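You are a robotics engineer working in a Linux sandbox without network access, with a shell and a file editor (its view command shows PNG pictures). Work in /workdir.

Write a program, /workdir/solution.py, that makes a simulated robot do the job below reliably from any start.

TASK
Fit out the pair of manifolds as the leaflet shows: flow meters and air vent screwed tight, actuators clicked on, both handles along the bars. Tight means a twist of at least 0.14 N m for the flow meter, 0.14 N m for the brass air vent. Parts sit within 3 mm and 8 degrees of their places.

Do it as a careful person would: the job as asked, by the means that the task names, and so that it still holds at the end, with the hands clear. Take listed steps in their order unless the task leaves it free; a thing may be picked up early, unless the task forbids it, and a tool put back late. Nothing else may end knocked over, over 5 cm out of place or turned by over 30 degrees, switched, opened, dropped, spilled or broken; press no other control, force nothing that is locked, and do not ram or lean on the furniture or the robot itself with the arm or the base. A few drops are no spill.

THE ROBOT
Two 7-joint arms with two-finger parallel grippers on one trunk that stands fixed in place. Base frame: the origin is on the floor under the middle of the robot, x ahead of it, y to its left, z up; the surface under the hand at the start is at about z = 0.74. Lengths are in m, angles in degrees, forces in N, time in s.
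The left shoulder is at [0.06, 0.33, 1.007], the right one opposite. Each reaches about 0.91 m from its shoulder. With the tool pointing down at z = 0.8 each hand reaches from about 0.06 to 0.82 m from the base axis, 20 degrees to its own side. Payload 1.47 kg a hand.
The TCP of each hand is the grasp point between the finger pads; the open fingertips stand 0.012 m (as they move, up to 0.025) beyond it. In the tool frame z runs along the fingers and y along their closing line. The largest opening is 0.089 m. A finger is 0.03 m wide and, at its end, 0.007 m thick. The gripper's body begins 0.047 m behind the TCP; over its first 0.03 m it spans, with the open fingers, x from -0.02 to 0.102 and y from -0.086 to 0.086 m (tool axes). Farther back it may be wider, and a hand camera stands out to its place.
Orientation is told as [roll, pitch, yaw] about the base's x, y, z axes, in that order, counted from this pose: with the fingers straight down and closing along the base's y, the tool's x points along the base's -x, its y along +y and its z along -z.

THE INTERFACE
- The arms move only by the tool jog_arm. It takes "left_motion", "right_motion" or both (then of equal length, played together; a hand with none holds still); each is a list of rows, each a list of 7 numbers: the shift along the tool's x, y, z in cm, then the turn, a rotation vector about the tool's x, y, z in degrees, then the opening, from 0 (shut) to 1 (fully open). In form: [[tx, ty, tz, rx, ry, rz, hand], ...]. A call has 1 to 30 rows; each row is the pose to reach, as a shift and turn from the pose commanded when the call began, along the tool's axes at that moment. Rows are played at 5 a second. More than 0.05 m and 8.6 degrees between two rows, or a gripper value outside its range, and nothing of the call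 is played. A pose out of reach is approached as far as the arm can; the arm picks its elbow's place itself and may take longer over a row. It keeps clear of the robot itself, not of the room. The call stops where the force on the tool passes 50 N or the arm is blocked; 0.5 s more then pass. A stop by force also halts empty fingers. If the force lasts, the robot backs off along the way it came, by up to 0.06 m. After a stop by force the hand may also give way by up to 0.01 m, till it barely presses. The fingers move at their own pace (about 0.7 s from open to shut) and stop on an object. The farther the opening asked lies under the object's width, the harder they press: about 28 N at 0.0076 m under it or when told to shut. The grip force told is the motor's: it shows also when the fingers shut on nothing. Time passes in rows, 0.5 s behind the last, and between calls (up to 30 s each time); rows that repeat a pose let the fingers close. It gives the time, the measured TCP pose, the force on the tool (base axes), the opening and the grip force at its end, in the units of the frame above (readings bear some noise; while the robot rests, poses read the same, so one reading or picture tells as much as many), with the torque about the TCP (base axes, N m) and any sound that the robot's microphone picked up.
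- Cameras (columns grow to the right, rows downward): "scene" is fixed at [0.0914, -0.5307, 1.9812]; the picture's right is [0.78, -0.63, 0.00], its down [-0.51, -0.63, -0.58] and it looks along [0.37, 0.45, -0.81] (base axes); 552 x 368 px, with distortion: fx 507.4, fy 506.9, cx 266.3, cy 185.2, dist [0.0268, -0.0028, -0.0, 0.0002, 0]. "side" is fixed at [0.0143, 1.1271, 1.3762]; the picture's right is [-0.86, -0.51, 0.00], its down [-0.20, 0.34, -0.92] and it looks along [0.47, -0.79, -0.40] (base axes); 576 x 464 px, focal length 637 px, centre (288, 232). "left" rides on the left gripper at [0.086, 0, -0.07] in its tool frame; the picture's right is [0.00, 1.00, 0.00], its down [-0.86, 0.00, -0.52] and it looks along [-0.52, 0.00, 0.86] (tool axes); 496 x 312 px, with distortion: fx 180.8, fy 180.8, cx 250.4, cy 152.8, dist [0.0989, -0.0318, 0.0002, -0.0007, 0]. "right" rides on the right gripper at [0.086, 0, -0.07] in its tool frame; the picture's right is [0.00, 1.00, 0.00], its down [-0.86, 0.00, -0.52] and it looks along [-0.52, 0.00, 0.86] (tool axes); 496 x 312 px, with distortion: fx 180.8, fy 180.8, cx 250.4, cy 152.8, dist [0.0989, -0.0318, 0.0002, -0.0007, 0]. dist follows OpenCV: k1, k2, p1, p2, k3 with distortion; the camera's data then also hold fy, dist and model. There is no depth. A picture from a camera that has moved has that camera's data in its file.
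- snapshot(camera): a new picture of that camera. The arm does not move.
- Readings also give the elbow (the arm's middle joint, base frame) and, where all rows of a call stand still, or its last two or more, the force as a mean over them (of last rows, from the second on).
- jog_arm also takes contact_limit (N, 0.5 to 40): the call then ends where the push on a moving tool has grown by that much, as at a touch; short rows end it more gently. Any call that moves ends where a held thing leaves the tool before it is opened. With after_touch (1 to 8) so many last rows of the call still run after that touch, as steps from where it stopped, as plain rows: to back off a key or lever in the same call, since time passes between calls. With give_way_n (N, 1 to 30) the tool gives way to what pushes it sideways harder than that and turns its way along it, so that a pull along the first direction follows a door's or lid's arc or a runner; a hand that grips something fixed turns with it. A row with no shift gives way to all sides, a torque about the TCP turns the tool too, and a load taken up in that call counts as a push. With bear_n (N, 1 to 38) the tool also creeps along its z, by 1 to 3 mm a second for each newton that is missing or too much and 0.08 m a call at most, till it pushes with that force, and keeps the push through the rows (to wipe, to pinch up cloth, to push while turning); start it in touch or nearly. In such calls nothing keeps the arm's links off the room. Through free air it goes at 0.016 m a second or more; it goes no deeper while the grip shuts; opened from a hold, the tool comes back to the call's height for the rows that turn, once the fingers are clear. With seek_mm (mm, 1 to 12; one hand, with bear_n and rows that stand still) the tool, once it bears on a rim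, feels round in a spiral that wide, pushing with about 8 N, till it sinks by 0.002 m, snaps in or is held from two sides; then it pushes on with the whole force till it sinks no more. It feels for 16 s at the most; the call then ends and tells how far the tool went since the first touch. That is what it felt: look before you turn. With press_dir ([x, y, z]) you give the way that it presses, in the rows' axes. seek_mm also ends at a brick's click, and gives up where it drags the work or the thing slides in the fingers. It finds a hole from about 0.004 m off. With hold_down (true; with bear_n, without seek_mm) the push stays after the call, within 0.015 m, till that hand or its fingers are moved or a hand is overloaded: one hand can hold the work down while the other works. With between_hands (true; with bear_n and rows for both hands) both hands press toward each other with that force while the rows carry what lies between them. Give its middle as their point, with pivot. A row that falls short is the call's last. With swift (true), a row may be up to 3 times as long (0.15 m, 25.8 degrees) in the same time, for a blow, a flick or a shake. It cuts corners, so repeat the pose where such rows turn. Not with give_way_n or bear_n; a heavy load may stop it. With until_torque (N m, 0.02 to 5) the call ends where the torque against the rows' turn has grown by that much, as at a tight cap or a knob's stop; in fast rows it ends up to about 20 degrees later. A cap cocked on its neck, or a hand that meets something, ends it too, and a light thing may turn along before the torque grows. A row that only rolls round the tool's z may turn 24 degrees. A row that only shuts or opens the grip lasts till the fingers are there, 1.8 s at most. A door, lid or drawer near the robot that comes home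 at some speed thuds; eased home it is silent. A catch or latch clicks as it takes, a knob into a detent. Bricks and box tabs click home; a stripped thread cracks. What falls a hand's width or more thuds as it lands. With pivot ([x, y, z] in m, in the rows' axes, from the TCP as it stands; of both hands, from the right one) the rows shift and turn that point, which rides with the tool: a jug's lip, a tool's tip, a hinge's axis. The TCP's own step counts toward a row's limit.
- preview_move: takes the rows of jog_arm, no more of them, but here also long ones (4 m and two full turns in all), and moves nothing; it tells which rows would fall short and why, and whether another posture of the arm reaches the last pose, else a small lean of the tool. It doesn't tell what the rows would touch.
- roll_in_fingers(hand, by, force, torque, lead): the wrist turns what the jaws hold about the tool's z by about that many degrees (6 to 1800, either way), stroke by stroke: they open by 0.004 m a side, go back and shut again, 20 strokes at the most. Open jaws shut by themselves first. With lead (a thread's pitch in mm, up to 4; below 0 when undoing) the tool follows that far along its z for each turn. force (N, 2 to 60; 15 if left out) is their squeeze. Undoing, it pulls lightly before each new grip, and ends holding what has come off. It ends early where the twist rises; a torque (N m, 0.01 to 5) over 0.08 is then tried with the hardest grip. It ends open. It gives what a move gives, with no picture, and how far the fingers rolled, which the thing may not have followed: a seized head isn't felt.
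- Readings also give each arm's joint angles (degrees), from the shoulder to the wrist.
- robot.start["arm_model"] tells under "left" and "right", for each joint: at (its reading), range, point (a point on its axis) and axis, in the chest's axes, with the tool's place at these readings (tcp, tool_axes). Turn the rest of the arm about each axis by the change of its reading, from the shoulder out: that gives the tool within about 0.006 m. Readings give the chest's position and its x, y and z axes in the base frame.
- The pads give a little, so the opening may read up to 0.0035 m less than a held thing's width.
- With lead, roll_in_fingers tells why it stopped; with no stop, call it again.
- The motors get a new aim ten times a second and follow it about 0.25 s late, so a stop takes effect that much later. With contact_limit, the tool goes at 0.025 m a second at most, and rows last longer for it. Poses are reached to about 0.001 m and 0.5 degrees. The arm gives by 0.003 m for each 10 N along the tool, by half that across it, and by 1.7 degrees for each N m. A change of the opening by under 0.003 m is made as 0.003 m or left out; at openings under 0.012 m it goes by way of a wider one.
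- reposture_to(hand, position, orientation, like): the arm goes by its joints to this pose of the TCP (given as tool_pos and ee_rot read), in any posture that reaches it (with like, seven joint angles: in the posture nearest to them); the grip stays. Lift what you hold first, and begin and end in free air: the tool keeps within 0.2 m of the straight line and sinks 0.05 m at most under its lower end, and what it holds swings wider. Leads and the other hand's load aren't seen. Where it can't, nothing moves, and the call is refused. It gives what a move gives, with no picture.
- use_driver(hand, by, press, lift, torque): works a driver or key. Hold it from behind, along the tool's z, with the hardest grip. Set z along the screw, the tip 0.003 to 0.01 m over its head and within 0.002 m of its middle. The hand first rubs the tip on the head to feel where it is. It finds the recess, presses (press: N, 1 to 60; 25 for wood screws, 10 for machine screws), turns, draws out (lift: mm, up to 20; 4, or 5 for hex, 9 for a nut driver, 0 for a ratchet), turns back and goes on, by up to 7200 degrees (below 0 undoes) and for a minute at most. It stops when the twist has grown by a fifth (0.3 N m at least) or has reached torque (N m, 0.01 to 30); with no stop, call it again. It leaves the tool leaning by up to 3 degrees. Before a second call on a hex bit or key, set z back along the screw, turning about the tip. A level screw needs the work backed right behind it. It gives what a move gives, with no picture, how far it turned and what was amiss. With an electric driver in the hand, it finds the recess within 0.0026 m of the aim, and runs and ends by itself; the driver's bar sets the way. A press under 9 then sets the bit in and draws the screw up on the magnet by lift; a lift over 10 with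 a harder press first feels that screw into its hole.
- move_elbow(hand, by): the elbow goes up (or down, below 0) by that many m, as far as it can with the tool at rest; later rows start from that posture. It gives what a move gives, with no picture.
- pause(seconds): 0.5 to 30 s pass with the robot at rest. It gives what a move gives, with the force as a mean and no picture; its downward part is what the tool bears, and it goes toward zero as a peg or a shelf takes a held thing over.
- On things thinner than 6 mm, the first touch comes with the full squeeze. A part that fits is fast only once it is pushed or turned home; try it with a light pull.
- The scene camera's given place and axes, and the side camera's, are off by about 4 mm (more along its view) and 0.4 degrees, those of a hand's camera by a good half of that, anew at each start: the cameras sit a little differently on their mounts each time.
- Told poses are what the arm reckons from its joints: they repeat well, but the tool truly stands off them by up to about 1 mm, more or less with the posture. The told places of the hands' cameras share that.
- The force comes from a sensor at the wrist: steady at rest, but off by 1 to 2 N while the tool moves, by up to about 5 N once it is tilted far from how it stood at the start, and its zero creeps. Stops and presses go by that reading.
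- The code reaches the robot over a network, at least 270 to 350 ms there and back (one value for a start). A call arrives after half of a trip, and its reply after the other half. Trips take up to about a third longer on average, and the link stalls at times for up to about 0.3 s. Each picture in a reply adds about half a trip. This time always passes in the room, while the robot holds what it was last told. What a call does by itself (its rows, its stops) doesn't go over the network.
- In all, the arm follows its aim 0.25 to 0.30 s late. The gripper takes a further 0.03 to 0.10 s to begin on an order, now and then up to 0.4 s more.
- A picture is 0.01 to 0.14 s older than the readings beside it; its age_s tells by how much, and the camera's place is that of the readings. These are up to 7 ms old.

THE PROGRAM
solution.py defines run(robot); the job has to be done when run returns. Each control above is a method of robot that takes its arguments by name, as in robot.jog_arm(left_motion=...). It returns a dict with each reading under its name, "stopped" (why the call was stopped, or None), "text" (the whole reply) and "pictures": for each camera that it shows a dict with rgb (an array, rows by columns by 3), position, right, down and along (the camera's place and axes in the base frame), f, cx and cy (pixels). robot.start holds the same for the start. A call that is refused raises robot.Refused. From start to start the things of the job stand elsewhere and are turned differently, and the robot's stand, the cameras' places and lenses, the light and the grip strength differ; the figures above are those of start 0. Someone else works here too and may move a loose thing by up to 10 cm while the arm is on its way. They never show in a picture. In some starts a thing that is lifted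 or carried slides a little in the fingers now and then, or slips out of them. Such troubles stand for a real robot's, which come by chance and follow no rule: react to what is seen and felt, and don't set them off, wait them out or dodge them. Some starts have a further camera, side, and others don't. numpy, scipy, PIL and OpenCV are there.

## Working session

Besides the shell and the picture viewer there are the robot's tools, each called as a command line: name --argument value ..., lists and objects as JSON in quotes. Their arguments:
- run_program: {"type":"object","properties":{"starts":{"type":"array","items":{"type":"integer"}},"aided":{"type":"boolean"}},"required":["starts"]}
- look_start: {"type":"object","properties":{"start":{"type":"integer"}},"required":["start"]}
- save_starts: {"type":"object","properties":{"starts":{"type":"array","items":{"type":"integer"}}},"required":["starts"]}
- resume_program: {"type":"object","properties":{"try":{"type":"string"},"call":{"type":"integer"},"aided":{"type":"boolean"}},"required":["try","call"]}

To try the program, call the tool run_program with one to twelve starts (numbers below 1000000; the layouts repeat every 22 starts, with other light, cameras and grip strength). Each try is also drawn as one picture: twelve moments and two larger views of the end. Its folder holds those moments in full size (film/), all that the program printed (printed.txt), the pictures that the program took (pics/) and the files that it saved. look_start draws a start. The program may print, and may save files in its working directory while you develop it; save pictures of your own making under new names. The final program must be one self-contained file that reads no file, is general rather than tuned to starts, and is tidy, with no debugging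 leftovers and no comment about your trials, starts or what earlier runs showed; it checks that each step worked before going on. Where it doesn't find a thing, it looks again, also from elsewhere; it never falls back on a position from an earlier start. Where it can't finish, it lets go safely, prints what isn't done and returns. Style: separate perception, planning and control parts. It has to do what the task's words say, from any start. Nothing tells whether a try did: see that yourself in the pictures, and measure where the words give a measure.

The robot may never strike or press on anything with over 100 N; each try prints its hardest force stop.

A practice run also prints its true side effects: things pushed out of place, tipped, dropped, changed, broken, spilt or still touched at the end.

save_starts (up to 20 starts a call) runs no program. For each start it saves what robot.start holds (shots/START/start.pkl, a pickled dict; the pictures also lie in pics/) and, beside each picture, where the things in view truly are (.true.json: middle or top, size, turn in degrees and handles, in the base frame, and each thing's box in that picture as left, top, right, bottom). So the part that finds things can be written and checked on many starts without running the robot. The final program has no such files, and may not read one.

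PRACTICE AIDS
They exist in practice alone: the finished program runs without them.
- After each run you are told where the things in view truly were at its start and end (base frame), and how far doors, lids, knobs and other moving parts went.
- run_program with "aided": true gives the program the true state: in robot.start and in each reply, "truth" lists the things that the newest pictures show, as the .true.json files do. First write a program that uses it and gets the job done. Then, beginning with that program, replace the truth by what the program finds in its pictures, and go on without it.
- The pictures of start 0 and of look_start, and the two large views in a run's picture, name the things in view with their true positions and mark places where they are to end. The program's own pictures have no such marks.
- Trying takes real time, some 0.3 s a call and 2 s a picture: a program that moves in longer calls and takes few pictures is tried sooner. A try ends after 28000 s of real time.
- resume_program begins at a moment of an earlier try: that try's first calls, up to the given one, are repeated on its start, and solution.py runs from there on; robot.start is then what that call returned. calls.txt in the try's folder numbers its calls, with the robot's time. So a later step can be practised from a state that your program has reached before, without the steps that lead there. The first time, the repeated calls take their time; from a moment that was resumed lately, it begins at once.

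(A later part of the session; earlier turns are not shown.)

```bash
cd /workdir; wc -l dev/src/*.py; cat dev/src/00_head.py dev/src/10_solids.py dev/src/15_models.py
```

```text
    99 dev/src/00_head.py
   186 dev/src/10_solids.py
   190 dev/src/15_models.py
    49 dev/src/17_slots.py
   184 dev/src/20_view.py
    81 dev/src/25_manifold.py
   183 dev/src/30_sketch.py
   201 dev/src/35_scene.py
    34 dev/src/38_closeups.py
   164 dev/src/40_reach.py
   327 dev/src/45_plan.py
   227 dev/src/50_arm.py
   337 dev/src/60_job.py
  2262 total
"""Fit out a pair of heating manifolds as their leaflet shows.

The file has five parts: shapes (what the things look like), perception,
planning, control and the job itself. Lengths are in metres and angles in
degrees unless a name says otherwise.
"""
from dataclasses import dataclass, field, replace
from functools import cached_property, lru_cache, partial
from itertools import combinations, product

import cv2
import numpy as np
from scipy.ndimage import map_coordinates
from scipy.optimize import least_squares
from scipy.spatial.transform import Rotation

MM = 0.001
TABLE_Z = 0.74
UP = np.array([0.0, 0.0, 1.0])
TOOL_DOWN = np.diag([-1.0, 1.0, -1.0])


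def turn_about(vector):
    """Rotation matrix of a rotation vector."""
    return cv2.Rodrigues(np.radians(np.asarray(vector, float)))[0]


def turn(axis, degrees):
    """Rotation matrix about the coordinate axis x, y or z."""
    return turn_about([degrees * (axis == name) for name in "xyz"])


def turn_vector(matrix):
    return Rotation.from_matrix(matrix).as_rotvec(degrees=True)


def squared(columns):
    """The rotation matrix nearest to three roughly perpendicular unit vectors."""
    u, _, vt = np.linalg.svd(np.array(columns, float).T)
    return u @ vt


def wrap(degrees, period=360.0):
    """The equivalent angle that lies nearest to zero."""
    return (degrees + period / 2) % period - period / 2


def bearing(vector):
    """Direction of a vector seen from above."""
    return float(np.degrees(np.arctan2(vector[1], vector[0])))


@dataclass(frozen=True)
class Pose:
    """A rigid placement: an origin and a matrix whose columns are the axes."""
    at: np.ndarray
    axes: np.ndarray = field(default_factory=lambda: np.eye(3))

    @staticmethod
    def upright(x, y, z, yaw=0.0):
        return Pose(np.array([x, y, z], float), turn("z", yaw))

    def apply(self, points):
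        return np.asarray(points) @ self.axes.T + self.at

    def local(self, points):
        return (np.asarray(points) - self.at) @ self.axes

    def __matmul__(self, other):
        return Pose(self.apply(other.at), self.axes @ other.axes)

    def inverse(self):
        return Pose(-self.at @ self.axes, self.axes.T)

    def moved(self, shift):
        return Pose(self.at + np.asarray(shift), self.axes)

    def spun(self, rotation, about):
        """This pose after a rotation about a point, both in the outer frame."""
        return Pose(about + rotation @ (self.at - about), rotation @ self.axes)

    def raised(self, height):
        return self.moved(UP * height)

    def near(self, other, distance, degrees):
        change = self.inverse() @ other
        return np.linalg.norm(change.at) < distance and np.linalg.norm(turn_vector(change.axes)) < degrees

    @property
    def yaw(self):
        return bearing(self.axes[:, 0])

    @property
    def tilt(self):
        return float(np.degrees(np.arccos(np.clip(self.axes[2, 2], -1, 1))))


ORIGIN = Pose(np.zeros(3))


# ======================================================================
# Shapes
# ======================================================================

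CORNERS = np.array(list(product((-1.0, 1.0), repeat=3)))


def slab_span(origin, direction, half):
    """Ray parameters between which a coordinate lies within half of zero."""
    direction = np.where(np.abs(direction) < 1e-12, 1e-12, direction)
    a, b = (-half - origin) / direction, (half - origin) / direction
    return np.minimum(a, b), np.maximum(a, b)


def circle_span(origin, directions, radius):
    """Ray parameters between which rays are within radius of the z axis."""
    a = (directions[:, :2] ** 2).sum(1) + 1e-18
    b = directions[:, :2] @ origin[:2]
    disc = b * b - a * (origin[:2] @ origin[:2] - radius ** 2)
    root = np.sqrt(np.maximum(disc, 0))
    return (np.where(disc > 0, (-b - root) / a, np.inf),
            np.where(disc > 0, (-b + root) / a, -np.inf))


def circle(radius, z, step):
    angle = np.linspace(0, 2 * np.pi, max(8, int(2 * np.pi * radius / step)), endpoint=False)
    return np.c_[radius * np.cos(angle), radius * np.sin(angle), np.full_like(angle, z)]


class Tube:
    """A cylinder along z, possibly bored. Sizes are given in millimetres.

    edges names the outlines that are crisp enough to measure by: t for the
    top rim, b for the bottom rim, s for the sides and i for the bore's rim.
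    """

    def __init__(self, radius, z0, z1, colour, edges="", bore=0.0, at=(0, 0)):
        self.half = np.array([radius, radius, (z1 - z0) / 2]) * MM
        self.pose = Pose(np.array([at[0], at[1], (z0 + z1) / 2]) * MM)
        self.bore, self.colour, self.edges = bore * MM, colour, edges

    def first_hit(self, origin, directions, grow=0.0):
        origin = origin - self.pose.at
        near, far = slab_span(origin[2], directions[:, 2], self.half[2] + grow)
        enter, leave = circle_span(origin, directions, self.half[0] + grow)
        near, far = np.maximum(near, enter), np.minimum(far, leave)
        if self.bore:
            enter, leave = circle_span(origin, directions, self.bore - grow)
            near = np.where((enter <= near) & (near < leave), leave, near)
        return np.where((near < far) & (far > 0), near, np.inf)

    def distance(self, points):
        points = points - self.pose.at
        out = np.hypot(points[..., 0], points[..., 1]) - self.half[0]
        up = np.abs(points[..., 2]) - self.half[2]
        return np.hypot(np.maximum(out, 0), np.maximum(up, 0)) + np.minimum(np.maximum(out, up), 0)

    def outline(self, eye, step):
        """Points on the measurable outlines and the outlines' directions there."""
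        radius, _, top = self.half
        points, tangents = [np.zeros((0, 3))], [np.zeros((0, 3))]
        for key, size, z in (("t", radius, top), ("b", radius, -top), ("i", self.bore, top)):
            if key in self.edges:
                points.append(circle(size, z, step))
                tangents.append(np.cross(UP, points[-1]) / size)
        eye = eye - self.pose.at
        away = np.hypot(eye[0], eye[1])
        if "s" in self.edges and away > radius * 1.2:
            z = np.arange(step / 2 - top, top, step)
            for side in (-1, 1):
                angle = np.arctan2(eye[1], eye[0]) + side * np.arccos(radius / away)
                points.append(np.c_[np.tile(radius * np.array([np.cos(angle), np.sin(angle)]), (len(z), 1)), z])
                tangents.append(np.tile(UP, (len(z), 1)))
        return np.vstack(points) + self.pose.at, np.vstack(tangents)

    def surface(self, step):
        """Points that cover the wall."""
        radius, _, top = self.half
        levels = np.linspace(-top, top, int(np.ceil(2 * top / step)) + 1)
        return np.vstack([circle(radius, z, step) for z in levels]) + self.pose.at


class Box:
    """A box between limits given in millimetres, pitched or rolled about its middle.

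    edges is t to measure by the top face's outline and a for all edges.
    """

    def __init__(self, xs, ys, zs, colour, edges="", pitch=0.0, roll=0.0):
        limits = np.sort(np.array([xs, ys, zs], float), axis=1) * MM
        self.half = (limits[:, 1] - limits[:, 0]) / 2
        self.pose = Pose(limits.mean(1), turn_about([roll, pitch, 0]))
        self.colour, self.edges = colour, edges

    def first_hit(self, origin, directions, grow=0.0):
        near, far = slab_span(self.pose.local(origin), directions @ self.pose.axes, self.half + grow)
        near, far = near.max(1), far.min(1)
        return np.where((near < far) & (far > 0), near, np.inf)

    def distance(self, points):
        out = np.abs(self.pose.local(points)) - self.half
        return np.linalg.norm(np.maximum(out, 0), axis=-1) + np.minimum(out.max(-1), 0)

    def lines(self):
        """The ends of the measurable edges."""
        ends = [(a, b) for a, b in combinations(CORNERS, 2) if (a != b).sum() == 1 and (self.edges == "a" or a[2] + b[2] > 0)]
        return self.pose.apply(np.array(ends) * self.half)

    def outline(self, eye, step):
        """Points on the measurable edges and the edges' directions there."""
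        points, tangents = [], []
        for start, end in self.lines():
            length = np.linalg.norm(end - start)
            count = max(1, int(length / step))
            points.append(start + np.outer((np.arange(count) + 0.5) / count, end - start))
            tangents.append(np.tile((end - start) / length, (count, 1)))
        return np.vstack(points), np.vstack(tangents)

    def surface(self, step):
        """Points that cover the faces."""
        runs = [np.linspace(-h, h, int(np.ceil(2 * h / step)) + 1) for h in self.half]
        grid = np.stack(np.meshgrid(*runs, indexing="ij"), -1).reshape(-1, 3)
        return self.pose.apply(grid[(np.abs(grid) >= self.half - 1e-9).any(1)])


class Plate(Box):
    """A flat piece across y with a convex outline, whose corners are given as x and z in millimetres."""

    def __init__(self, corners, thickness, colour):
        corners = np.insert(np.array(corners, float), 1, 0, axis=1)
        xs, _, zs = zip(corners.min(0), corners.max(0))
        super().__init__(xs, (-thickness / 2, thickness / 2), zs, colour, "a")
        self.corners = corners * MM
        normals = np.cross(np.roll(self.corners, -1, axis=0) - self.corners, [0, 1, 0])
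        outward = np.sign(((self.corners - self.corners.mean(0)) * normals).sum(1))
        self.normals = normals * (outward / np.linalg.norm(normals, axis=1))[:, None]

    def first_hit(self, origin, directions, grow=0.0):
        near, far = slab_span(origin[1], directions[:, 1], self.half[1] + grow)
        rates = directions @ self.normals.T + 1e-12
        meets = (((self.corners - origin) * self.normals).sum(1) + grow) / rates
        near = np.maximum(near, np.where(rates < 0, meets, -np.inf).max(1))
        far = np.minimum(far, np.where(rates > 0, meets, np.inf).min(1))
        return np.where((near < far) & (far > 0), near, np.inf)

    def lines(self):
        faces = [self.corners + [0, side * self.half[1], 0] for side in (-1, 1)]
        return [*zip(*faces), *(line for face in faces for line in zip(face, np.roll(face, -1, axis=0)))]


@dataclass(frozen=True)
class Body:
    """Solids at a pose."""
    solids: list
    pose: Pose

    def hits(self, eye, directions, grow=0.0):
        """For each solid and ray, the ray parameter of the first hit."""
        eye, directions = self.pose.local(eye), directions @ self.pose.axes
        return np.array([solid.first_hit(eye, directions, grow) for solid in self.solids])

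    def hides(self, eye, points, grow):
        return (self.hits(eye, points - eye, grow) < 1).any(0)

    def distance(self, points):
        points = self.pose.local(points)
        return np.min([solid.distance(points) for solid in self.solids], axis=0)

    def outline(self, eye, step):
        """Unhidden outline points and their directions, in the body's frame."""
        parts = [solid.outline(self.pose.local(eye), step) for solid in self.solids if solid.edges]
        points, tangents = (np.vstack(column) for column in zip(*parts))
        seen = ~self.hides(eye, self.pose.apply(points), -0.3 * MM)
        return points[seen], tangents[seen]

    def corners(self):
        """The corners of boxes round the solids."""
        return self.pose.apply(np.vstack([solid.pose.apply(CORNERS * solid.half) for solid in self.solids]))

    def surface(self, step):
        return self.pose.apply(np.vstack([solid.surface(step) for solid in self.solids]))

    def pieces(self):
        return [Body([solid], self.pose) for solid in self.solids]



OPEN = 0.0887


def tip_reach(opening):
    """How far the fingertips stand beyond the TCP; they swing on a parallel linkage."""
    return float(np.sqrt(0.055 ** 2 - (opening / 2 - 0.0089) ** 2)) - 0.03004


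def finger_solids(opening):
    """The fingers and their links in the tool frame."""
    gap, tip, solids = opening / 2 / MM, tip_reach(opening) / MM, []
    knuckle = np.array([gap + 12, tip - 47])
    elbow = np.array([np.interp(gap, (0, 24, 44), (45, 66, 79)), np.interp(gap, (0, 24, 44), (-43, -52, -66))])
    (y, z), length = (knuckle + elbow) / 2, np.linalg.norm(elbow - knuckle) / 2
    for side in (-1, 1):
        solids += [Box((-15.5, 15.5), (side * gap, side * (gap + 7)), (tip - 40, tip), "dark"),
                   Box((-7.5, 7.5), (side * gap, side * (gap + 13.5)), (tip - 40, tip - 8), "dark"),
                   Box((-13, 13), (side * (gap + 3), side * (gap + 18)), (tip - 54, tip - 39), "dark"),
                   Box((-13, 13), (side * (gap / 2 + 6), side * (22 + 0.8 * gap)), (-50, tip - 54), "dark"),
                   Box((-6.5, 6.5), (side * (y - length), side * (y + length + 4)), (z - 7, z + 7), "dark",
                       roll=side * bearing(elbow - knuckle)),
                   Box((-6.5, 6.5), (side * 45, side * (elbow[0] + 6)), (elbow[1] - 22, elbow[1] + 2), "dark")]
    return solids


CAMERA = Pose(np.array([85.5, 0.0, -70.4]) * MM, turn("y", -31.13) @ turn("z", 90))
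PALM = Box((-22, 28), (-50, 50), (-60, -47), "pale")
WRIST = [*(Box((-13.5 + 0.16 * z, 24 - 0.1 * z), (-50.5, 50.5), (z, z + 18), "pale") for z in range(-150, -77, 18)),
         Tube(38, -180, -150, "pale"),
         Tube(50, -300, -180, "pale"),
         Box((-56, -25), (-16, 16), (-118, -82), "dark"),
         Box((30, 90), (-6, 6), (-111, -99), "dark", pitch=-30),
         Box((79.5, 103.5), (-12, 12), (-92.5, -68.5), "dark", pitch=-31)]
FOREARM = [Tube(38, -40, 86, "pale"), Box((0, 150), (-36, 36), (-36, 62), "pale")]

FLOW_X, RETURN_X = 50, -50
CIRCUIT_YS = (90, 30, -30, -90)
POCKET_Y, VENT_Y, STEM_Y = -150, -210, 160
BAR_TOPS = {FLOW_X: 92.5, RETURN_X: 67.5}
PORT_TOP, SEAT_TOP, POCKET_HEIGHT, STEM_HEIGHT, BOARD_TOP = 107.0, 90.3, 14.0, 25.3, 12.5


def manifold_solids():
    """The two bars on their board. The origin lies on the table amid the circuits; y runs along the bars."""
    solids = [Box((-94, 94), (-237, 207), (0, BOARD_TOP), "wood")]
    solids += [Tube(4, BOARD_TOP, 14.8, "pale", "t", at=(x, y)) for x in (-82.2, 82.2) for y in (195.5, -225)]
    for y in (*CIRCUIT_YS, VENT_Y):
        solids += [Tube(13.8, BAR_TOPS[FLOW_X], PORT_TOP, "brass", "tsb", 9.5, (FLOW_X, y)),
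                   Tube(9.6, BAR_TOPS[FLOW_X], PORT_TOP - 1.4, None, "i", 8.67, (FLOW_X, y))]
    for y in CIRCUIT_YS:
        solids += [Tube(11.9, 80, SEAT_TOP, "brass", "ts", at=(RETURN_X, y)),
                   Tube(1.86, SEAT_TOP, 95.4, "pale", "t", at=(RETURN_X, y)),
                   Tube(15.8, 74, 78.2, "pale", "t", at=(RETURN_X, y)),
                   Tube(17, 67, 74, "brass", at=(RETURN_X, y))]
    for x, end, colour in ((FLOW_X, -228, "red"), (RETURN_X, -168, "blue")):
        top = BAR_TOPS[x]
        solids += [Box((x - 16, x + 16), (end, 188), (top - 33, top - 0.5), "pale"),
                   Box((x - 13, x + 13), (end - 8, end), (top - 30, top - 3), "brass"),
                   Box((x - 19, x + 19), (104, 117), (top - 36, top + 3), colour),
                   Box((x - 20, x + 20), (178, 194), (top - 35, top + 2), "pale"),
                   *(Box((x - 20, x + 20), (y - 8, y + 8), (BOARD_TOP, top - 33), None) for y in (125, -120)),
                   Tube(11, top - 2, top + 15, "pale", at=(x, STEM_Y)),
                   Box((x - 4.5, x + 4.5), (STEM_Y - 4.5, STEM_Y + 4.5), (top + 15.3, top + STEM_HEIGHT), "brass", "a"),
                   Tube(9.92, top, top + POCKET_HEIGHT, "brass", "tsib", 4.5, (x, POCKET_Y))]
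    return solids


MANIFOLD = manifold_solids()
LEAFLET_STAND = [Box((146, 390), (-254, 223), (72, 90), "wood", "t"),
                 Box((156, 380), (-224, -186), (0, 72), "wood"),
                 Box((156, 380), (155, 193), (0, 72), "wood"),
                 Box((235.7, 241.7), (-226, 196), (73, 379), None, pitch=28)]
RACK_TOP, RACK_HOLE = 22.0, 11.5
NEEDLE, DIAL_HEIGHT = 67.5, 27.6 * MM
RACK = [Box((-125, 125), (-65, 65), (0, RACK_TOP), "wood", "t")]


@dataclass(frozen=True, eq=False)
class Kind:
    """A sort of part. Its frame has the origin at its foot and z along its axis.

    colour is the colour that it is found by, unless it has fallen and has a
    flank of another one. While it stands, the jaws take it between the heights
    of band and read width. tilts are the angles at which its axis comes to
    rest, and from a tilt up to steady it rights itself. Once it has fallen,
    the jaws take it at the height hold, and across its wings if it has a span.
    It looks the same again after a turn by period about its axis; 0 stands for
    a round part. holes are its places in the rack, in millimetres.
    """
    name: str
    count: int
    solids: list
    colour: str
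    width: float
    band: tuple
    tilts: tuple
    steady: float
    hold: float
    span: float = 0.0
    period: float = 0.0
    flank: str = None
    holes: tuple = ()

    @cached_property
    def points(self):
        return Body(self.solids, ORIGIN).surface(6 * MM)

    @cached_property
    def centre(self):
        return UP * self.points[:, 2].max() / 2

    @cached_property
    def rests(self):
        return [Rest(self, tilt) for tilt in self.tilts]

    def settles(self, tilt):
        """The tilt at which the part comes to rest when it is let go at a tilt."""
        return 0 if tilt <= self.steady else min(self.tilts[1:], key=lambda rest: abs(rest - tilt))


@dataclass(frozen=True, eq=False)
class Rest:
    """One way in which a part rests on a level top.

    Its ground frame is upright, on that top, right under where the jaws take the part.
    """
    kind: Kind
    tilt: float

    @cached_property
    def pose(self):
        """The part's pose in the ground frame."""
        axes = turn("y", self.tilt) @ turn("z", 90 * bool(self.tilt and self.kind.span))
        return Pose(-np.array([axes[0, 2] * self.kind.hold, 0, (self.kind.points @ axes[2]).min()]), axes)

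    @property
    def colour(self):
        return self.kind.flank if self.tilt and self.kind.flank else self.kind.colour

    @cached_property
    def mark(self):
        """The middle of the part's largest piece in that colour."""
        return max((s for s in self.kind.solids if s.colour == self.colour), key=lambda s: s.half.prod()).pose.at

    @property
    def round(self):
        """Whether the jaws can take the part from every side."""
        return self.tilt in (0, 180) and not self.kind.span

    def ground(self, pose):
        """The ground frame of a part at a pose."""
        pointer = 0 if self.tilt in (0, 180) else 2
        axes = turn("z", bearing(pose.axes[:, pointer]) - bearing(self.pose.axes[:, pointer]))
        return Pose(pose.apply(UP * self.kind.hold) - axes @ self.pose.apply(UP * self.kind.hold), axes)


def thermometer(colour):
    solids = [Tube(3.5, 0, 14, "pale"), Tube(21, 14, 27, colour, "sb"), Tube(17.3, 26, 27.6, "pale", "t")]
    return Kind(f"{colour} thermometer", 1, solids, colour, 42 * MM, (15 * MM, 27 * MM), (0, 39, 90, 180), 3, 21 * MM,
                period=360.0, holes=((35, -35), (35, 35)))


def handle(colour):
    wing = np.array([(9.5, 2.5), (28.5, 8.7), (28.5, 24.5), (16.8, 24.5), (9.5, 14.5)])
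    solids = [Box((-10, 10), (-10, 10), (0, 15), colour, "a"), Box((-8, 8), (-8, 8), (13, 17), colour, "t"),
              Plate(wing, 6.7, colour), Plate(wing * [-1, 1], 6.7, colour)]
    return Kind(f"{colour} handle", 1, solids, colour, 20 * MM, (1.5 * MM, 11 * MM), (0, 90, 123, 180), 30, 12 * MM,
                span=58 * MM, period=180.0)


FLOW_METER = Kind("flow meter", 4,
                  [Tube(7.5, 0, 12, "brass"), Tube(14.2, 12, 19.5, "brass"), Tube(12.3, 19.5, 39, "dark", "ts"),
                   Tube(7.85, 39, 66.5, "pale", "ts"), Tube(6, 66.5, 69, None)],
                  "dark", 24.5 * MM, (20.5 * MM, 40 * MM), (0, 93), 3, 40 * MM,
                  holes=tuple(product((-100, -35), (-35, 35))))
VENT = Kind("air vent", 1,
            [Tube(7.5, 0, 12, "brass", "s"), Tube(12, 12, 21, "brass"), Tube(15.7, 21, 56.6, "brass", "tsb"),
             Tube(10, 56.6, 60, "brass"), Tube(4.9, 60, 67, "dark", "ts")],
            "brass", 31.6 * MM, (24 * MM, 56 * MM), (0, 90), 3, 42 * MM, holes=((105, 0),))
RING = Kind("lock ring", 4, [Tube(16.6, 0, 14.5, "red", "tsbi", 12.6)],
            "red", 32.8 * MM, (0, 15 * MM), (0, 90), 45, 15 * MM)
ACTUATOR = Kind("actuator", 4,
                [Tube(18, 0, 17.2, None), Tube(21, 17.2, 47.8, "pale", "sb"), Tube(19, 47.8, 51, "pale"),
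                 Tube(11, 48, 52.2, "blue", "t")],
                "blue", 41.5 * MM, (19 * MM, 47 * MM), (0, 90, 180), 18, 36 * MM, flank="pale")
BLUE_THERMOMETER, RED_THERMOMETER = thermometer("blue"), thermometer("red")
BLUE_HANDLE, RED_HANDLE = handle("blue"), handle("red")
KINDS = (FLOW_METER, VENT, RING, ACTUATOR, BLUE_THERMOMETER, RED_THERMOMETER, BLUE_HANDLE, RED_HANDLE)
```

```bash
cd /workdir; cat dev/src/17_slots.py dev/src/20_view.py
```

```text
@dataclass(eq=False)
class Slot:
    """The place of one part on the manifold.

    place is the part's final pose in the manifold's frame. The heights count
    from there: at top its foot clears all that it has to pass over, and at
    rest it stops until it is fastened. Within leeway of that it is past every
    rim. push is the force in newtons with which it may feel its way in.
    """
    name: str
    kind: Kind
    place: Pose
    top: float
    rest: float = 0.0
    leeway: float = 4.5 * MM
    push: float = 8.0
    fastening: str = None
    base: "Slot" = None
    part: "Part" = None
    done: bool = False


def leaflet():
    """The slots in the order of the leaflet's steps."""
    def slot(name, kind, x, y, final, top, rest, yaw=0, **more):
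        heights = ((height - final) * MM for height in (top, rest))
        return Slot(name, kind, Pose.upright(x * MM, y * MM, final * MM, yaw), *heights, **more)

    def port(name, kind, y):
        return slot(name, kind, FLOW_X, y, 94.7, PORT_TOP, 101.0, leeway=2.8 * MM, fastening="thread")

    def sunk(kind, x, y, height, depth, yaw, **more):
        mouth = BAR_TOPS[x] + height
        return slot(kind.name, kind, x, y, mouth - depth, mouth, mouth - depth, yaw, **more)

    circuits = list(enumerate(CIRCUIT_YS, 1))
    meters = {n: port(f"flow meter {n}", FLOW_METER, y) for n, y in circuits}
    return [*meters.values(),
            port("air vent", VENT, VENT_Y),
            *(slot(f"lock ring {n}", RING, FLOW_X, y, 115.0, 163.7, 115.0, base=meters[n])
              for n, y in circuits[::-1]),
            *(slot(f"actuator {n}", ACTUATOR, RETURN_X, y, 83.0, 95.4, 84.5, leeway=2.8 * MM, fastening="click")
              for n, y in circuits[::-1]),
            sunk(BLUE_THERMOMETER, RETURN_X, POCKET_Y, POCKET_HEIGHT, 12.5, 0, push=4.0),
            sunk(RED_THERMOMETER, FLOW_X, POCKET_Y, POCKET_HEIGHT, 12.5, 0, push=4.0),
            sunk(BLUE_HANDLE, RETURN_X, STEM_Y, STEM_HEIGHT, 9.8, 90),
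            sunk(RED_HANDLE, FLOW_X, STEM_Y, STEM_HEIGHT, 9.8, 90)]

# ======================================================================
# Perception
# ======================================================================

WORK_AREA = np.array([[0.30, -0.62], [1.00, 0.72]])
SIGHT = 0.42
LEAST_GAIN = 80
HAND_MARGIN = 2 * MM


@dataclass
class Calibration:
    """What has been learnt about one hand's camera.

    mount corrects its told place: a shift along its own axes, then a rotation
    vector in degrees. table is the colour in which it shows the table.
    """
    mount: np.ndarray = field(default_factory=lambda: np.zeros(6))
    table: np.ndarray = None


def ramp(values, low, high):
    return np.clip((values - low) / (high - low), 0, 1)


def colour_maps(image, table):
    """For each colour, how well each pixel fits it, from 0 to 1."""
    tones = np.log(cv2.GaussianBlur(image, (0, 0), 0.6) / table.astype(np.float32) + 0.06)
    red, blue, light = tones[..., 0] - tones[..., 1], tones[..., 2] - tones[..., 1], tones.mean(-1)
    warm = red - blue
    grey = ramp(warm, 0.45, 0.3) * ramp(warm, -0.25, -0.12)
    return {"red": ramp(red, 0.3, 0.6) * ramp(red + blue, -0.05, 0.15),
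            "blue": ramp(warm, -0.06, -0.26) * ramp(blue, 0.03, 0.13),
            "brass": ramp(blue, -0.44, -0.6) * ramp(red + blue, 0.0, -0.2),
            "wood": ramp(blue, -0.15, -0.25) * ramp(blue, -0.6, -0.46) * ramp(red, 0.42, 0.32),
            "pale": grey * np.maximum(ramp(warm, 0.02, 0.08) * ramp(light, -1.0, -0.6), ramp(light, 0.15, 0.4)),
            "dark": ramp(light, -0.3, -0.7) * ramp(warm, 0.72, 0.52) * ramp(warm, -0.15, 0.0),
            "table": ramp(np.abs(warm), 0.16, 0.07) * ramp(light, 0.5, 0.3)}


@lru_cache(maxsize=4)
def pixel_rays(shape, focal, centre, lens):
    """The ray of every pixel in the camera's axes, scaled to a depth of 1."""
    matrix = np.array([[focal[0], 0, centre[0]], [0, focal[1], centre[1]], [0, 0, 1]])
    pixels = np.indices(shape)[::-1].transpose(1, 2, 0).reshape(-1, 1, 2).astype(float)
    flat = cv2.undistortPointsIter(pixels, matrix, np.array(lens), None, None, (3, 20, 1e-6))
    return np.dstack([flat.reshape(*shape, 2), np.ones(shape)]).astype(np.float32)


class View:
    """One picture of a hand's camera, with the pose of that hand."""

    def __init__(self, picture, opening, calibration):
        self.image = picture["rgb"].astype(np.float32)
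        self.told = Pose(np.array(picture["position"], float), squared([picture[k] for k in ("right", "down", "along")]))
        self.focal = np.array([picture["f"], picture.get("fy", picture["f"])])
        self.centre = np.array([picture["cx"], picture["cy"]])
        self.lens = np.array(picture.get("dist", np.zeros(5)), float)
        self.tool, self.calibration = self.told @ CAMERA.inverse(), calibration
        self.hand = Body([*finger_solids(opening), PALM], self.tool)

    @cached_property
    def colours(self):
        return colour_maps(self.image, self.calibration.table)

    def camera(self, mount=None):
        mount = self.calibration.mount if mount is None else mount
        return self.told @ Pose(mount[:3], turn_about(mount[3:]))

    @property
    def eye(self):
        return self.camera().at

    def project(self, points, mount=None):
        local = self.camera(mount).local(points)
        depth = np.maximum(local[..., 2], 1e-4)
        x, y = local[..., 0] / depth, local[..., 1] / depth
        k1, k2, p1, p2, k3 = self.lens
        r2 = np.minimum(x * x + y * y, 2.8)
        gain = 1 + r2 * (k1 + r2 * (k2 + r2 * k3))
        warped = np.stack([x * gain + 2 * p1 * x * y + p2 * (r2 + 2 * x * x),
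                           y * gain + p1 * (r2 + 2 * y * y) + 2 * p2 * x * y], -1)
        return warped * self.focal + self.centre

    def rays(self):
        local = pixel_rays(self.image.shape[:2], tuple(self.focal), tuple(self.centre), tuple(self.lens))
        return local @ self.camera().axes.T.astype(np.float32)

    def inside(self, pixels, margin=2):
        rows, columns = self.image.shape[:2]
        return ((pixels >= margin) & (pixels <= np.array([columns, rows]) - 1 - margin)).all(-1)

    def sees(self, points, others=()):
        """Which points lie in the picture, hidden by neither the hand nor the other bodies."""
        seen = self.inside(self.project(points))
        for body in (self.hand, *others):
            seen &= ~body.hides(self.eye, points, 1 * MM)
        return seen

    def shows(self, body, others):
        """Whether enough of a body's outline lies in sight to measure by."""
        return self.sees(body.pose.apply(body.outline(self.eye, 2 * MM)[0]), others).sum() > 25

    def pixel_size(self, point):
        return float(np.linalg.norm(point - self.eye) / self.focal[0])


def sample(image, pixels, method=cv2.INTER_CUBIC):
    """Interpolated values of an image at an array of pixels."""
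    flat = pixels.reshape(-1, 2).astype(np.float32)
    padded = np.vstack([flat, np.zeros((256 - len(flat) % 256, 2), np.float32)]).reshape(-1, 256, 2)
    values = cv2.remap(image, padded[..., 0], padded[..., 1], method, borderMode=cv2.BORDER_REPLICATE)
    return values.reshape(-1, *image.shape[2:])[:len(flat)].reshape(*pixels.shape[:-1], *image.shape[2:])


@dataclass
class Edges:
    """Outline points of a body and where a picture shows an edge across each."""
    view: View
    points: np.ndarray
    normals: np.ndarray
    found: np.ndarray
    weights: np.ndarray

    def misses(self, pose, mount=None):
        """Distances in pixels between the outline at this pose and the edges."""
        return ((self.view.project(pose.apply(self.points), mount) - self.found) * self.normals).sum(1)


CONTRAST = np.array([[0.33, 0.5, 0.17], [0.9, -0.9, 0.0], [0.45, 0.45, -0.9]], np.float32).T


def find_edges(view, body, reach, others=()):
    """Look for the strongest edge within reach pixels of each visible outline point."""
    step = max(1.2 * MM, 2.5 * view.pixel_size(body.pose.at))
    points, tangents = body.outline(view.eye, step)
    seen = view.sees(body.pose.apply(points), others)
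    points, tangents = points[seen], tangents[seen]
    pixels = view.project(body.pose.apply(points))
    along = view.project(body.pose.apply(points + 1e-4 * tangents)) - pixels
    along /= np.linalg.norm(along, axis=1, keepdims=True) + 1e-12
    normals = along[:, ::-1] * [1, -1]
    if not len(points):
        return Edges(view, points, normals, pixels, np.zeros(0))
    offsets = np.arange(-reach - 0.75, reach + 0.76, 0.25)
    line = pixels[:, None] + offsets[:, None] * normals[:, None]
    profile = np.mean([sample(view.image, line + shift * along[:, None]) for shift in (-0.8, 0, 0.8)], 0) @ CONTRAST
    slope = np.linalg.norm(profile[:, 4:] - profile[:, :-4], axis=2)
    offsets = offsets[2:-2]
    peaks = np.where((slope[:, 1:-1] >= slope[:, :-2]) & (slope[:, 1:-1] >= slope[:, 2:]), slope[:, 1:-1], 0)
    best = (peaks * np.exp(-0.5 * (offsets[1:-1] / reach) ** 2)).argmax(1)
    row = np.arange(len(best))
    before, top, after = (slope[row, best + k] for k in range(3))
    offset = offsets[best + 1] + 0.125 * np.clip((after - before) / (2 * top - before - after + 1e-6), -1, 1)
    weights = np.clip((peaks[row, best] - 3) / 12, 0, 1)
    return Edges(view, points, normals, pixels + offset[:, None] * normals, weights)


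def soften(misses, scale=0.5):
    """Residuals whose squares grow only slowly for outliers."""
    return np.sign(misses) * np.sqrt(np.log1p((misses / scale) ** 2))


def refine(views, body, frame, slack, others=(), reaches=(3, 2, 1.5)):
    """Move a body until its outlines lie on the views' edges.

    slack is the doubt in its pose: millimetres along and degrees about the
    axes of frame. Returns the pose and the share of the outline points that fit.
    """
    def posed(values):
        change = values * slack
        return body.pose.spun(turn_about(frame.axes @ change[3:]), frame.at).moved(frame.axes @ change[:3] * MM)

    values = np.zeros(6)
    for reach in reaches:
        found = [find_edges(view, Body(body.solids, posed(values)), reach, others) for view in views]
        values = least_squares(
            lambda v: np.concatenate([0.7 * e.weights * soften(e.misses(posed(v)), reach / 3) for e in found] + [v]),
            values, max_nfev=8).x
    pose = posed(values)
    fits = np.concatenate([(np.abs(e.misses(pose)) < 0.8) & (e.weights > 0.2) for e in found])
    return pose, fits.sum() / max(len(fits), 10)
```

```bash
cd /workdir; cat dev/src/25_manifold.py dev/src/30_sketch.py
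```

```text
MOUNT_UNITS = np.array([MM, MM, MM, 1, 1, 1])


def table_colour(views):
    """The commonest colour of the work area, which is the table's."""
    points = np.stack(np.meshgrid(*np.linspace(*WORK_AREA, 90).T, [TABLE_Z]), -1).reshape(-1, 3)
    colours = np.vstack([sample(view.image, view.project(points[view.sees(points)])) for view in views])
    tones = np.log(np.maximum(colours, 1))
    centre = np.median(tones, axis=0)
    for _ in range(5):
        off = tones - centre
        near = (np.abs(off.mean(1)) < 0.3) & (np.ptp(off, axis=1) < 0.2)
        centre = np.median(tones[near], axis=0) if near.any() else centre
    return np.exp(centre)


def manifold_marks():
    """Groups of points on the manifold: their colour, height, places and weight."""
    def around(x, ys, radius):
        return np.vstack([[x, y] + circle(radius, 0, radius)[:, :2] for y in ys])

    gaps = (60, 0, -60, -120)
    return [("brass", PORT_TOP, around(FLOW_X, (*CIRCUIT_YS, VENT_Y), 11), 1.0),
            ("brass", SEAT_TOP, around(RETURN_X, CIRCUIT_YS, 7), 1.0),
            ("pale", BAR_TOPS[FLOW_X], around(FLOW_X, gaps, 6), 0.5),
            ("pale", BAR_TOPS[RETURN_X], around(RETURN_X, gaps, 6), 0.5),
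            ("red", BAR_TOPS[FLOW_X] + 3, around(FLOW_X, [111], 4), 0.5),
            ("blue", BAR_TOPS[RETURN_X] + 3, around(RETURN_X, [111], 4), 0.5)]


def spot_manifold(view):
    """The pose at which the manifold's colours fit a view best, and how well, from 0 to 1."""
    step, margin = 3 * MM, 85
    xs, ys = (np.arange(low - margin * step, high + margin * step, step) for low, high in ((0.45, 0.85), (-0.3, 0.3)))
    grid = np.stack(np.meshgrid(xs, ys, indexing="ij"), -1)
    marks, maps = manifold_marks(), []
    for colour, height, _, _ in marks:
        pixels = view.project(np.dstack([grid, np.full(grid.shape[:2], TABLE_Z + height * MM)]))
        maps.append(cv2.blur(sample(view.colours[colour], pixels) * view.inside(pixels), (3, 3)))
    best = (-1.0, None)
    for yaw in np.arange(-30, 30.1, 1.5):
        score = 0
        for (_, _, places, weight), evidence in zip(marks, maps):
            for i, j in np.round(places * MM @ turn("z", yaw)[:2, :2].T / step).astype(int):
                score = score + weight / len(places) * evidence[margin + i:i - margin, margin + j:j - margin]
        i, j = np.unravel_index(score.argmax(), score.shape)
        if score[i, j] > best[0]:
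            best = (score[i, j], Pose.upright(xs[margin + i], ys[margin + j], TABLE_Z, yaw))
    return best[1], best[0] / sum(mark[3] for mark in marks)


def shifted(pose, change):
    """A pose after a shift in millimetres and a turn about the vertical."""
    return Pose(pose.at + change[:3] * MM, turn("z", change[3]) @ pose.axes)


def calibrate(views, pose):
    """Fit the manifold's pose and the cameras' mounts together to its outlines in several views.

    Returns the pose and the share of the outline points that found their edge.
    """
    calibrations = list({id(view.calibration): view.calibration for view in views}.values())
    slot = {id(calibration): 3 + 6 * k for k, calibration in enumerate(calibrations)}
    spread = np.tile([3, 3, 3, 0.3, 0.3, 0.3], len(calibrations))
    start, values = pose, np.r_[0, 0, 0, np.concatenate([c.mount / MOUNT_UNITS for c in calibrations])]

    def misses(values, edges):
        at = slot[id(edges.view.calibration)]
        return edges.misses(shifted(start, np.insert(values[:3], 2, 0)), values[at:at + 6] * MOUNT_UNITS)

    for reach in (7, 6, 5, 4, 3, 2.5, 2, 1.5):
        found = [find_edges(view, Body(MANIFOLD, pose), reach) for view in views]
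        values = least_squares(
            lambda v: np.concatenate([0.2 * e.weights * soften(misses(v, e), reach / 3) for e in found] + [v[3:] / spread]),
            values, max_nfev=6).x
        pose = shifted(start, np.insert(values[:3], 2, 0))
        for calibration in calibrations:
            calibration.mount = values[slot[id(calibration)]:][:6] * MOUNT_UNITS
    return pose, float(np.concatenate([(np.abs(misses(values, e)) < 0.8) * (e.weights > 0.2) for e in found]).mean())


@dataclass(eq=False)
class Part:
    """A part and its pose.

    range is how near the camera was that last measured it, and seen the number
    of that look. A stray is a part that had to be searched for.
    """
    kind: Kind
    pose: Pose
    range: float = np.inf
    seen: int = 0
    stray: bool = False

    @property
    def body(self):
        return Body(self.kind.solids, self.pose)

    @property
    def rest(self):
        return min(self.kind.rests, key=lambda rest: abs(rest.tilt - self.pose.tilt))

    @property
    def middle(self):
        return self.pose.apply(self.rest.mark)

    @property
    def centre(self):
        return self.pose.apply(self.kind.centre)

    @property
    def ground(self):
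        return self.rest.ground(self.pose)

    @property
    def settled(self):
        """Whether the part lies in one of its rests, and does not lean on something."""
        agreement = np.abs(((self.ground @ self.rest.pose).axes * self.pose.axes).sum(0))
        return agreement[0 if self.kind.span else 2::2].min() > np.cos(np.radians(7))


@dataclass
class Match:
    """How a part bears out in the colours of a picture.

    gain is the area, in square millimetres, that it explains better than the
    known things do, and novelty that area's share of the whole. Of its pieces
    in its own colour, shown is the share that nothing hides and agreement the
    share that has the colour. spill is how much of that colour lies round it.
    """
    part: Part
    gain: float = 0.0
    novelty: float = 0.0
    shown: float = 0.0
    agreement: float = 0.0
    spill: float = 0.0


LATTICE = np.array(sorted(product(range(-7, 8), repeat=3), key=np.linalg.norm)) / 7


def widen(image, pixels):
    return cv2.dilate(image.astype(np.float32), np.ones((2 * pixels + 1, 2 * pixels + 1)))


class Sketch:
    """What a view ought to show: for each pixel, the nearest known surface and how well its colour fits."""

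    def __init__(self, view, bodies):
        self.view, self.eye, self.rays = view, view.eye, view.rays()
        self.depth = (TABLE_Z - self.eye[2]) / np.minimum(self.rays[..., 2], -1e-3)
        ground = self.eye[:2] + self.rays[..., :2] * self.depth[..., None]
        in_area = ((ground > WORK_AREA[0]) & (ground < WORK_AREA[1])).all(-1)
        self.fit = np.where(in_area, view.colours["table"], 1).astype(np.float32)
        for body in bodies:
            self.add(body)
        self.add(view.hand, HAND_MARGIN, coloured=False)

    def cast(self, body, grow=0.0):
        """The window round a body, and in it the depth and the number of the solid seen."""
        corners, size = body.corners(), np.array(self.depth.shape[::-1])
        ahead = self.view.camera().local(corners)[:, 2] > 0.005
        low, high = np.zeros(2, int), size * ahead.any()
        if ahead.all():
            pixels = self.view.project(corners)
            margin = 4 + 0.05 * np.ptp(pixels, axis=0).max()
            low, high = (np.clip(limit, 0, size).astype(int) for limit in (pixels.min(0) - margin, pixels.max(0) + margin))
        window = np.s_[low[1]:high[1], low[0]:high[0]]
        rays = self.rays[window]
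        hits = body.hits(self.eye, rays.reshape(-1, 3), grow).reshape(len(body.solids), *rays.shape[:2])
        return window, hits.min(0), hits.argmin(0)

    def add(self, body, grow=0.0, coloured=True):
        for piece in body.pieces():
            window, depth, _ = self.cast(piece, grow)
            nearer, colour = depth < self.depth[window], piece.solids[0].colour
            self.depth[window][nearer] = depth[nearer]
            self.fit[window][nearer] = self.view.colours[colour][window][nearer] if colour and coloured else 1

    def on_level(self, pixel, z):
        """Where a pixel's ray meets the level z."""
        ray = sample(self.rays, np.array([pixel]))[0]
        return self.eye + ray * (z - self.eye[2]) / min(ray[2], -1e-3)

    def before(self, pixel, distance):
        """The point on a pixel's ray that lies a distance in front of what is known there."""
        column, row = np.round(pixel).astype(int)
        ray = self.rays[row, column]
        return self.eye + ray * (self.depth[row, column] - distance / np.linalg.norm(ray))

    def judge(self, part):
        colours, colour = self.view.colours, part.rest.colour
        window, depth, number = self.cast(part.body)
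        covered, shown = np.isfinite(depth), depth < self.depth[window]
        if not shown.any():
            return Match(part)
        evidence, counted, own = np.zeros(depth.shape), np.zeros_like(shown), np.zeros_like(shown)
        for k, solid in enumerate(part.kind.solids):
            if solid.colour:
                mask = covered & (number == k)
                evidence[mask] = colours[solid.colour][window][mask]
                counted |= mask & shown
                own |= mask & (solid.colour == colour)
        profit = (1.3 * evidence - self.fit[window] - 0.3)[counted]
        halo = widen(covered, 4) > widen(covered, 1)
        framed = self.view.inside(self.view.project(part.pose.apply(part.kind.points))).mean()
        return Match(part, gain=profit.sum() * (self.view.pixel_size(part.middle) / MM) ** 2,
                     novelty=profit.sum() / max(counted.sum(), 1),
                     shown=framed * (own & shown).sum() / max(own.sum(), 1),
                     agreement=widen(colours[colour][window], 1)[own & shown].sum() / max((own & shown).sum(), 1),
                     spill=(colours[colour][window] * (self.fit[window] < 1))[halo].sum() / max(halo.sum(), 1))

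    def gains(self, part, shifts):
        """The gain of a part after each of some small shifts."""
        (rows, columns), depth, number = self.cast(part.body)
        covered = np.isfinite(depth)
        if not covered.any():
            return np.zeros(len(shifts))
        moves = self.view.project(part.centre + shifts) - self.view.project(part.centre)
        pad = int(np.ceil(np.abs(moves).max()))
        window = np.s_[max(rows.start - pad, 0):rows.stop + pad, max(columns.start - pad, 0):columns.stop + pad]
        free = self.depth[window] > np.median(depth[covered]) - 15 * MM
        colours, gains = np.array([solid.colour or "" for solid in part.kind.solids]), 0
        for colour in set(colours) - {""}:
            profit = (1.3 * self.view.colours[colour][window] - self.fit[window] - 0.3) * free
            template = covered & (colours == colour)[number]
            gains = gains + cv2.matchTemplate(profit.astype(np.float32), template.astype(np.float32), cv2.TM_CCORR)
        corner = np.array([columns.start - window[1].start, rows.start - window[0].start])
        return sample(gains, corner + moves, cv2.INTER_LINEAR) * (self.view.pixel_size(part.centre) / MM) ** 2

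    def slide(self, part, reach):
        """A part moved on its level, by no more than reach, to where it explains most."""
        shifts = LATTICE[LATTICE[:, 2] == 0] * reach
        return Part(part.kind, part.pose.moved(shifts[self.gains(part, shifts).argmax()]))

    def blobs(self, colour):
        """The middles of the patches of a colour that nothing known explains, the largest first."""
        mask = ((self.view.colours[colour] > 0.5) & (self.fit < 0.5)).astype(np.uint8)
        mask = cv2.morphologyEx(mask, cv2.MORPH_OPEN, np.ones((2, 2), np.uint8))
        _, _, stats, middles = cv2.connectedComponentsWithStats(mask)
        depths = sample(self.depth.astype(np.float32), middles[1:], cv2.INTER_NEAREST)
        areas = stats[1:, cv2.CC_STAT_AREA] * (depths / self.view.focal[0] / MM) ** 2
        return [middles[1 + k] for k in np.argsort(-areas)[:10] if areas[k] > 60 and stats[1 + k, cv2.CC_STAT_AREA] > 10]


def spot_rack(view, bodies):
    """The pose of the wooden rack, if the view shows the whole of it."""
    sketch, level = Sketch(view, bodies), TABLE_Z + RACK_TOP * MM
    low = sketch.eye[2] + sketch.rays[..., 2] * sketch.depth < TABLE_Z + MM
    mask = (low & (view.colours["wood"] > 0.5) & (sketch.fit < 0.5)).astype(np.uint8)
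    count, labels, stats, _ = cv2.connectedComponentsWithStats(cv2.morphologyEx(mask, cv2.MORPH_OPEN, np.ones((5, 5))))
    for label in 1 + np.argsort(-stats[1:, cv2.CC_STAT_AREA])[:3]:
        rays = sketch.rays[labels == label]
        places = sketch.eye[:2] + rays[:, :2] * (level - sketch.eye[2]) / rays[:, 2:]
        (x, y), size, yaw = cv2.minAreaRect((places / MM).astype(np.float32))
        if np.abs(np.sort(size)[::-1] - 2 * RACK[0].half[:2] / MM).max() < 25:
            pose = Pose.upright(x * MM, y * MM, TABLE_Z, yaw + 90 * (size[1] > size[0]))
            pose, share = refine([view], Body(RACK, pose), pose, (8, 8, 0.1, 0.01, 0.01, 4), bodies, (5, 4, 3, 2))
            if share > 0.4:
                return pose
    return None
```

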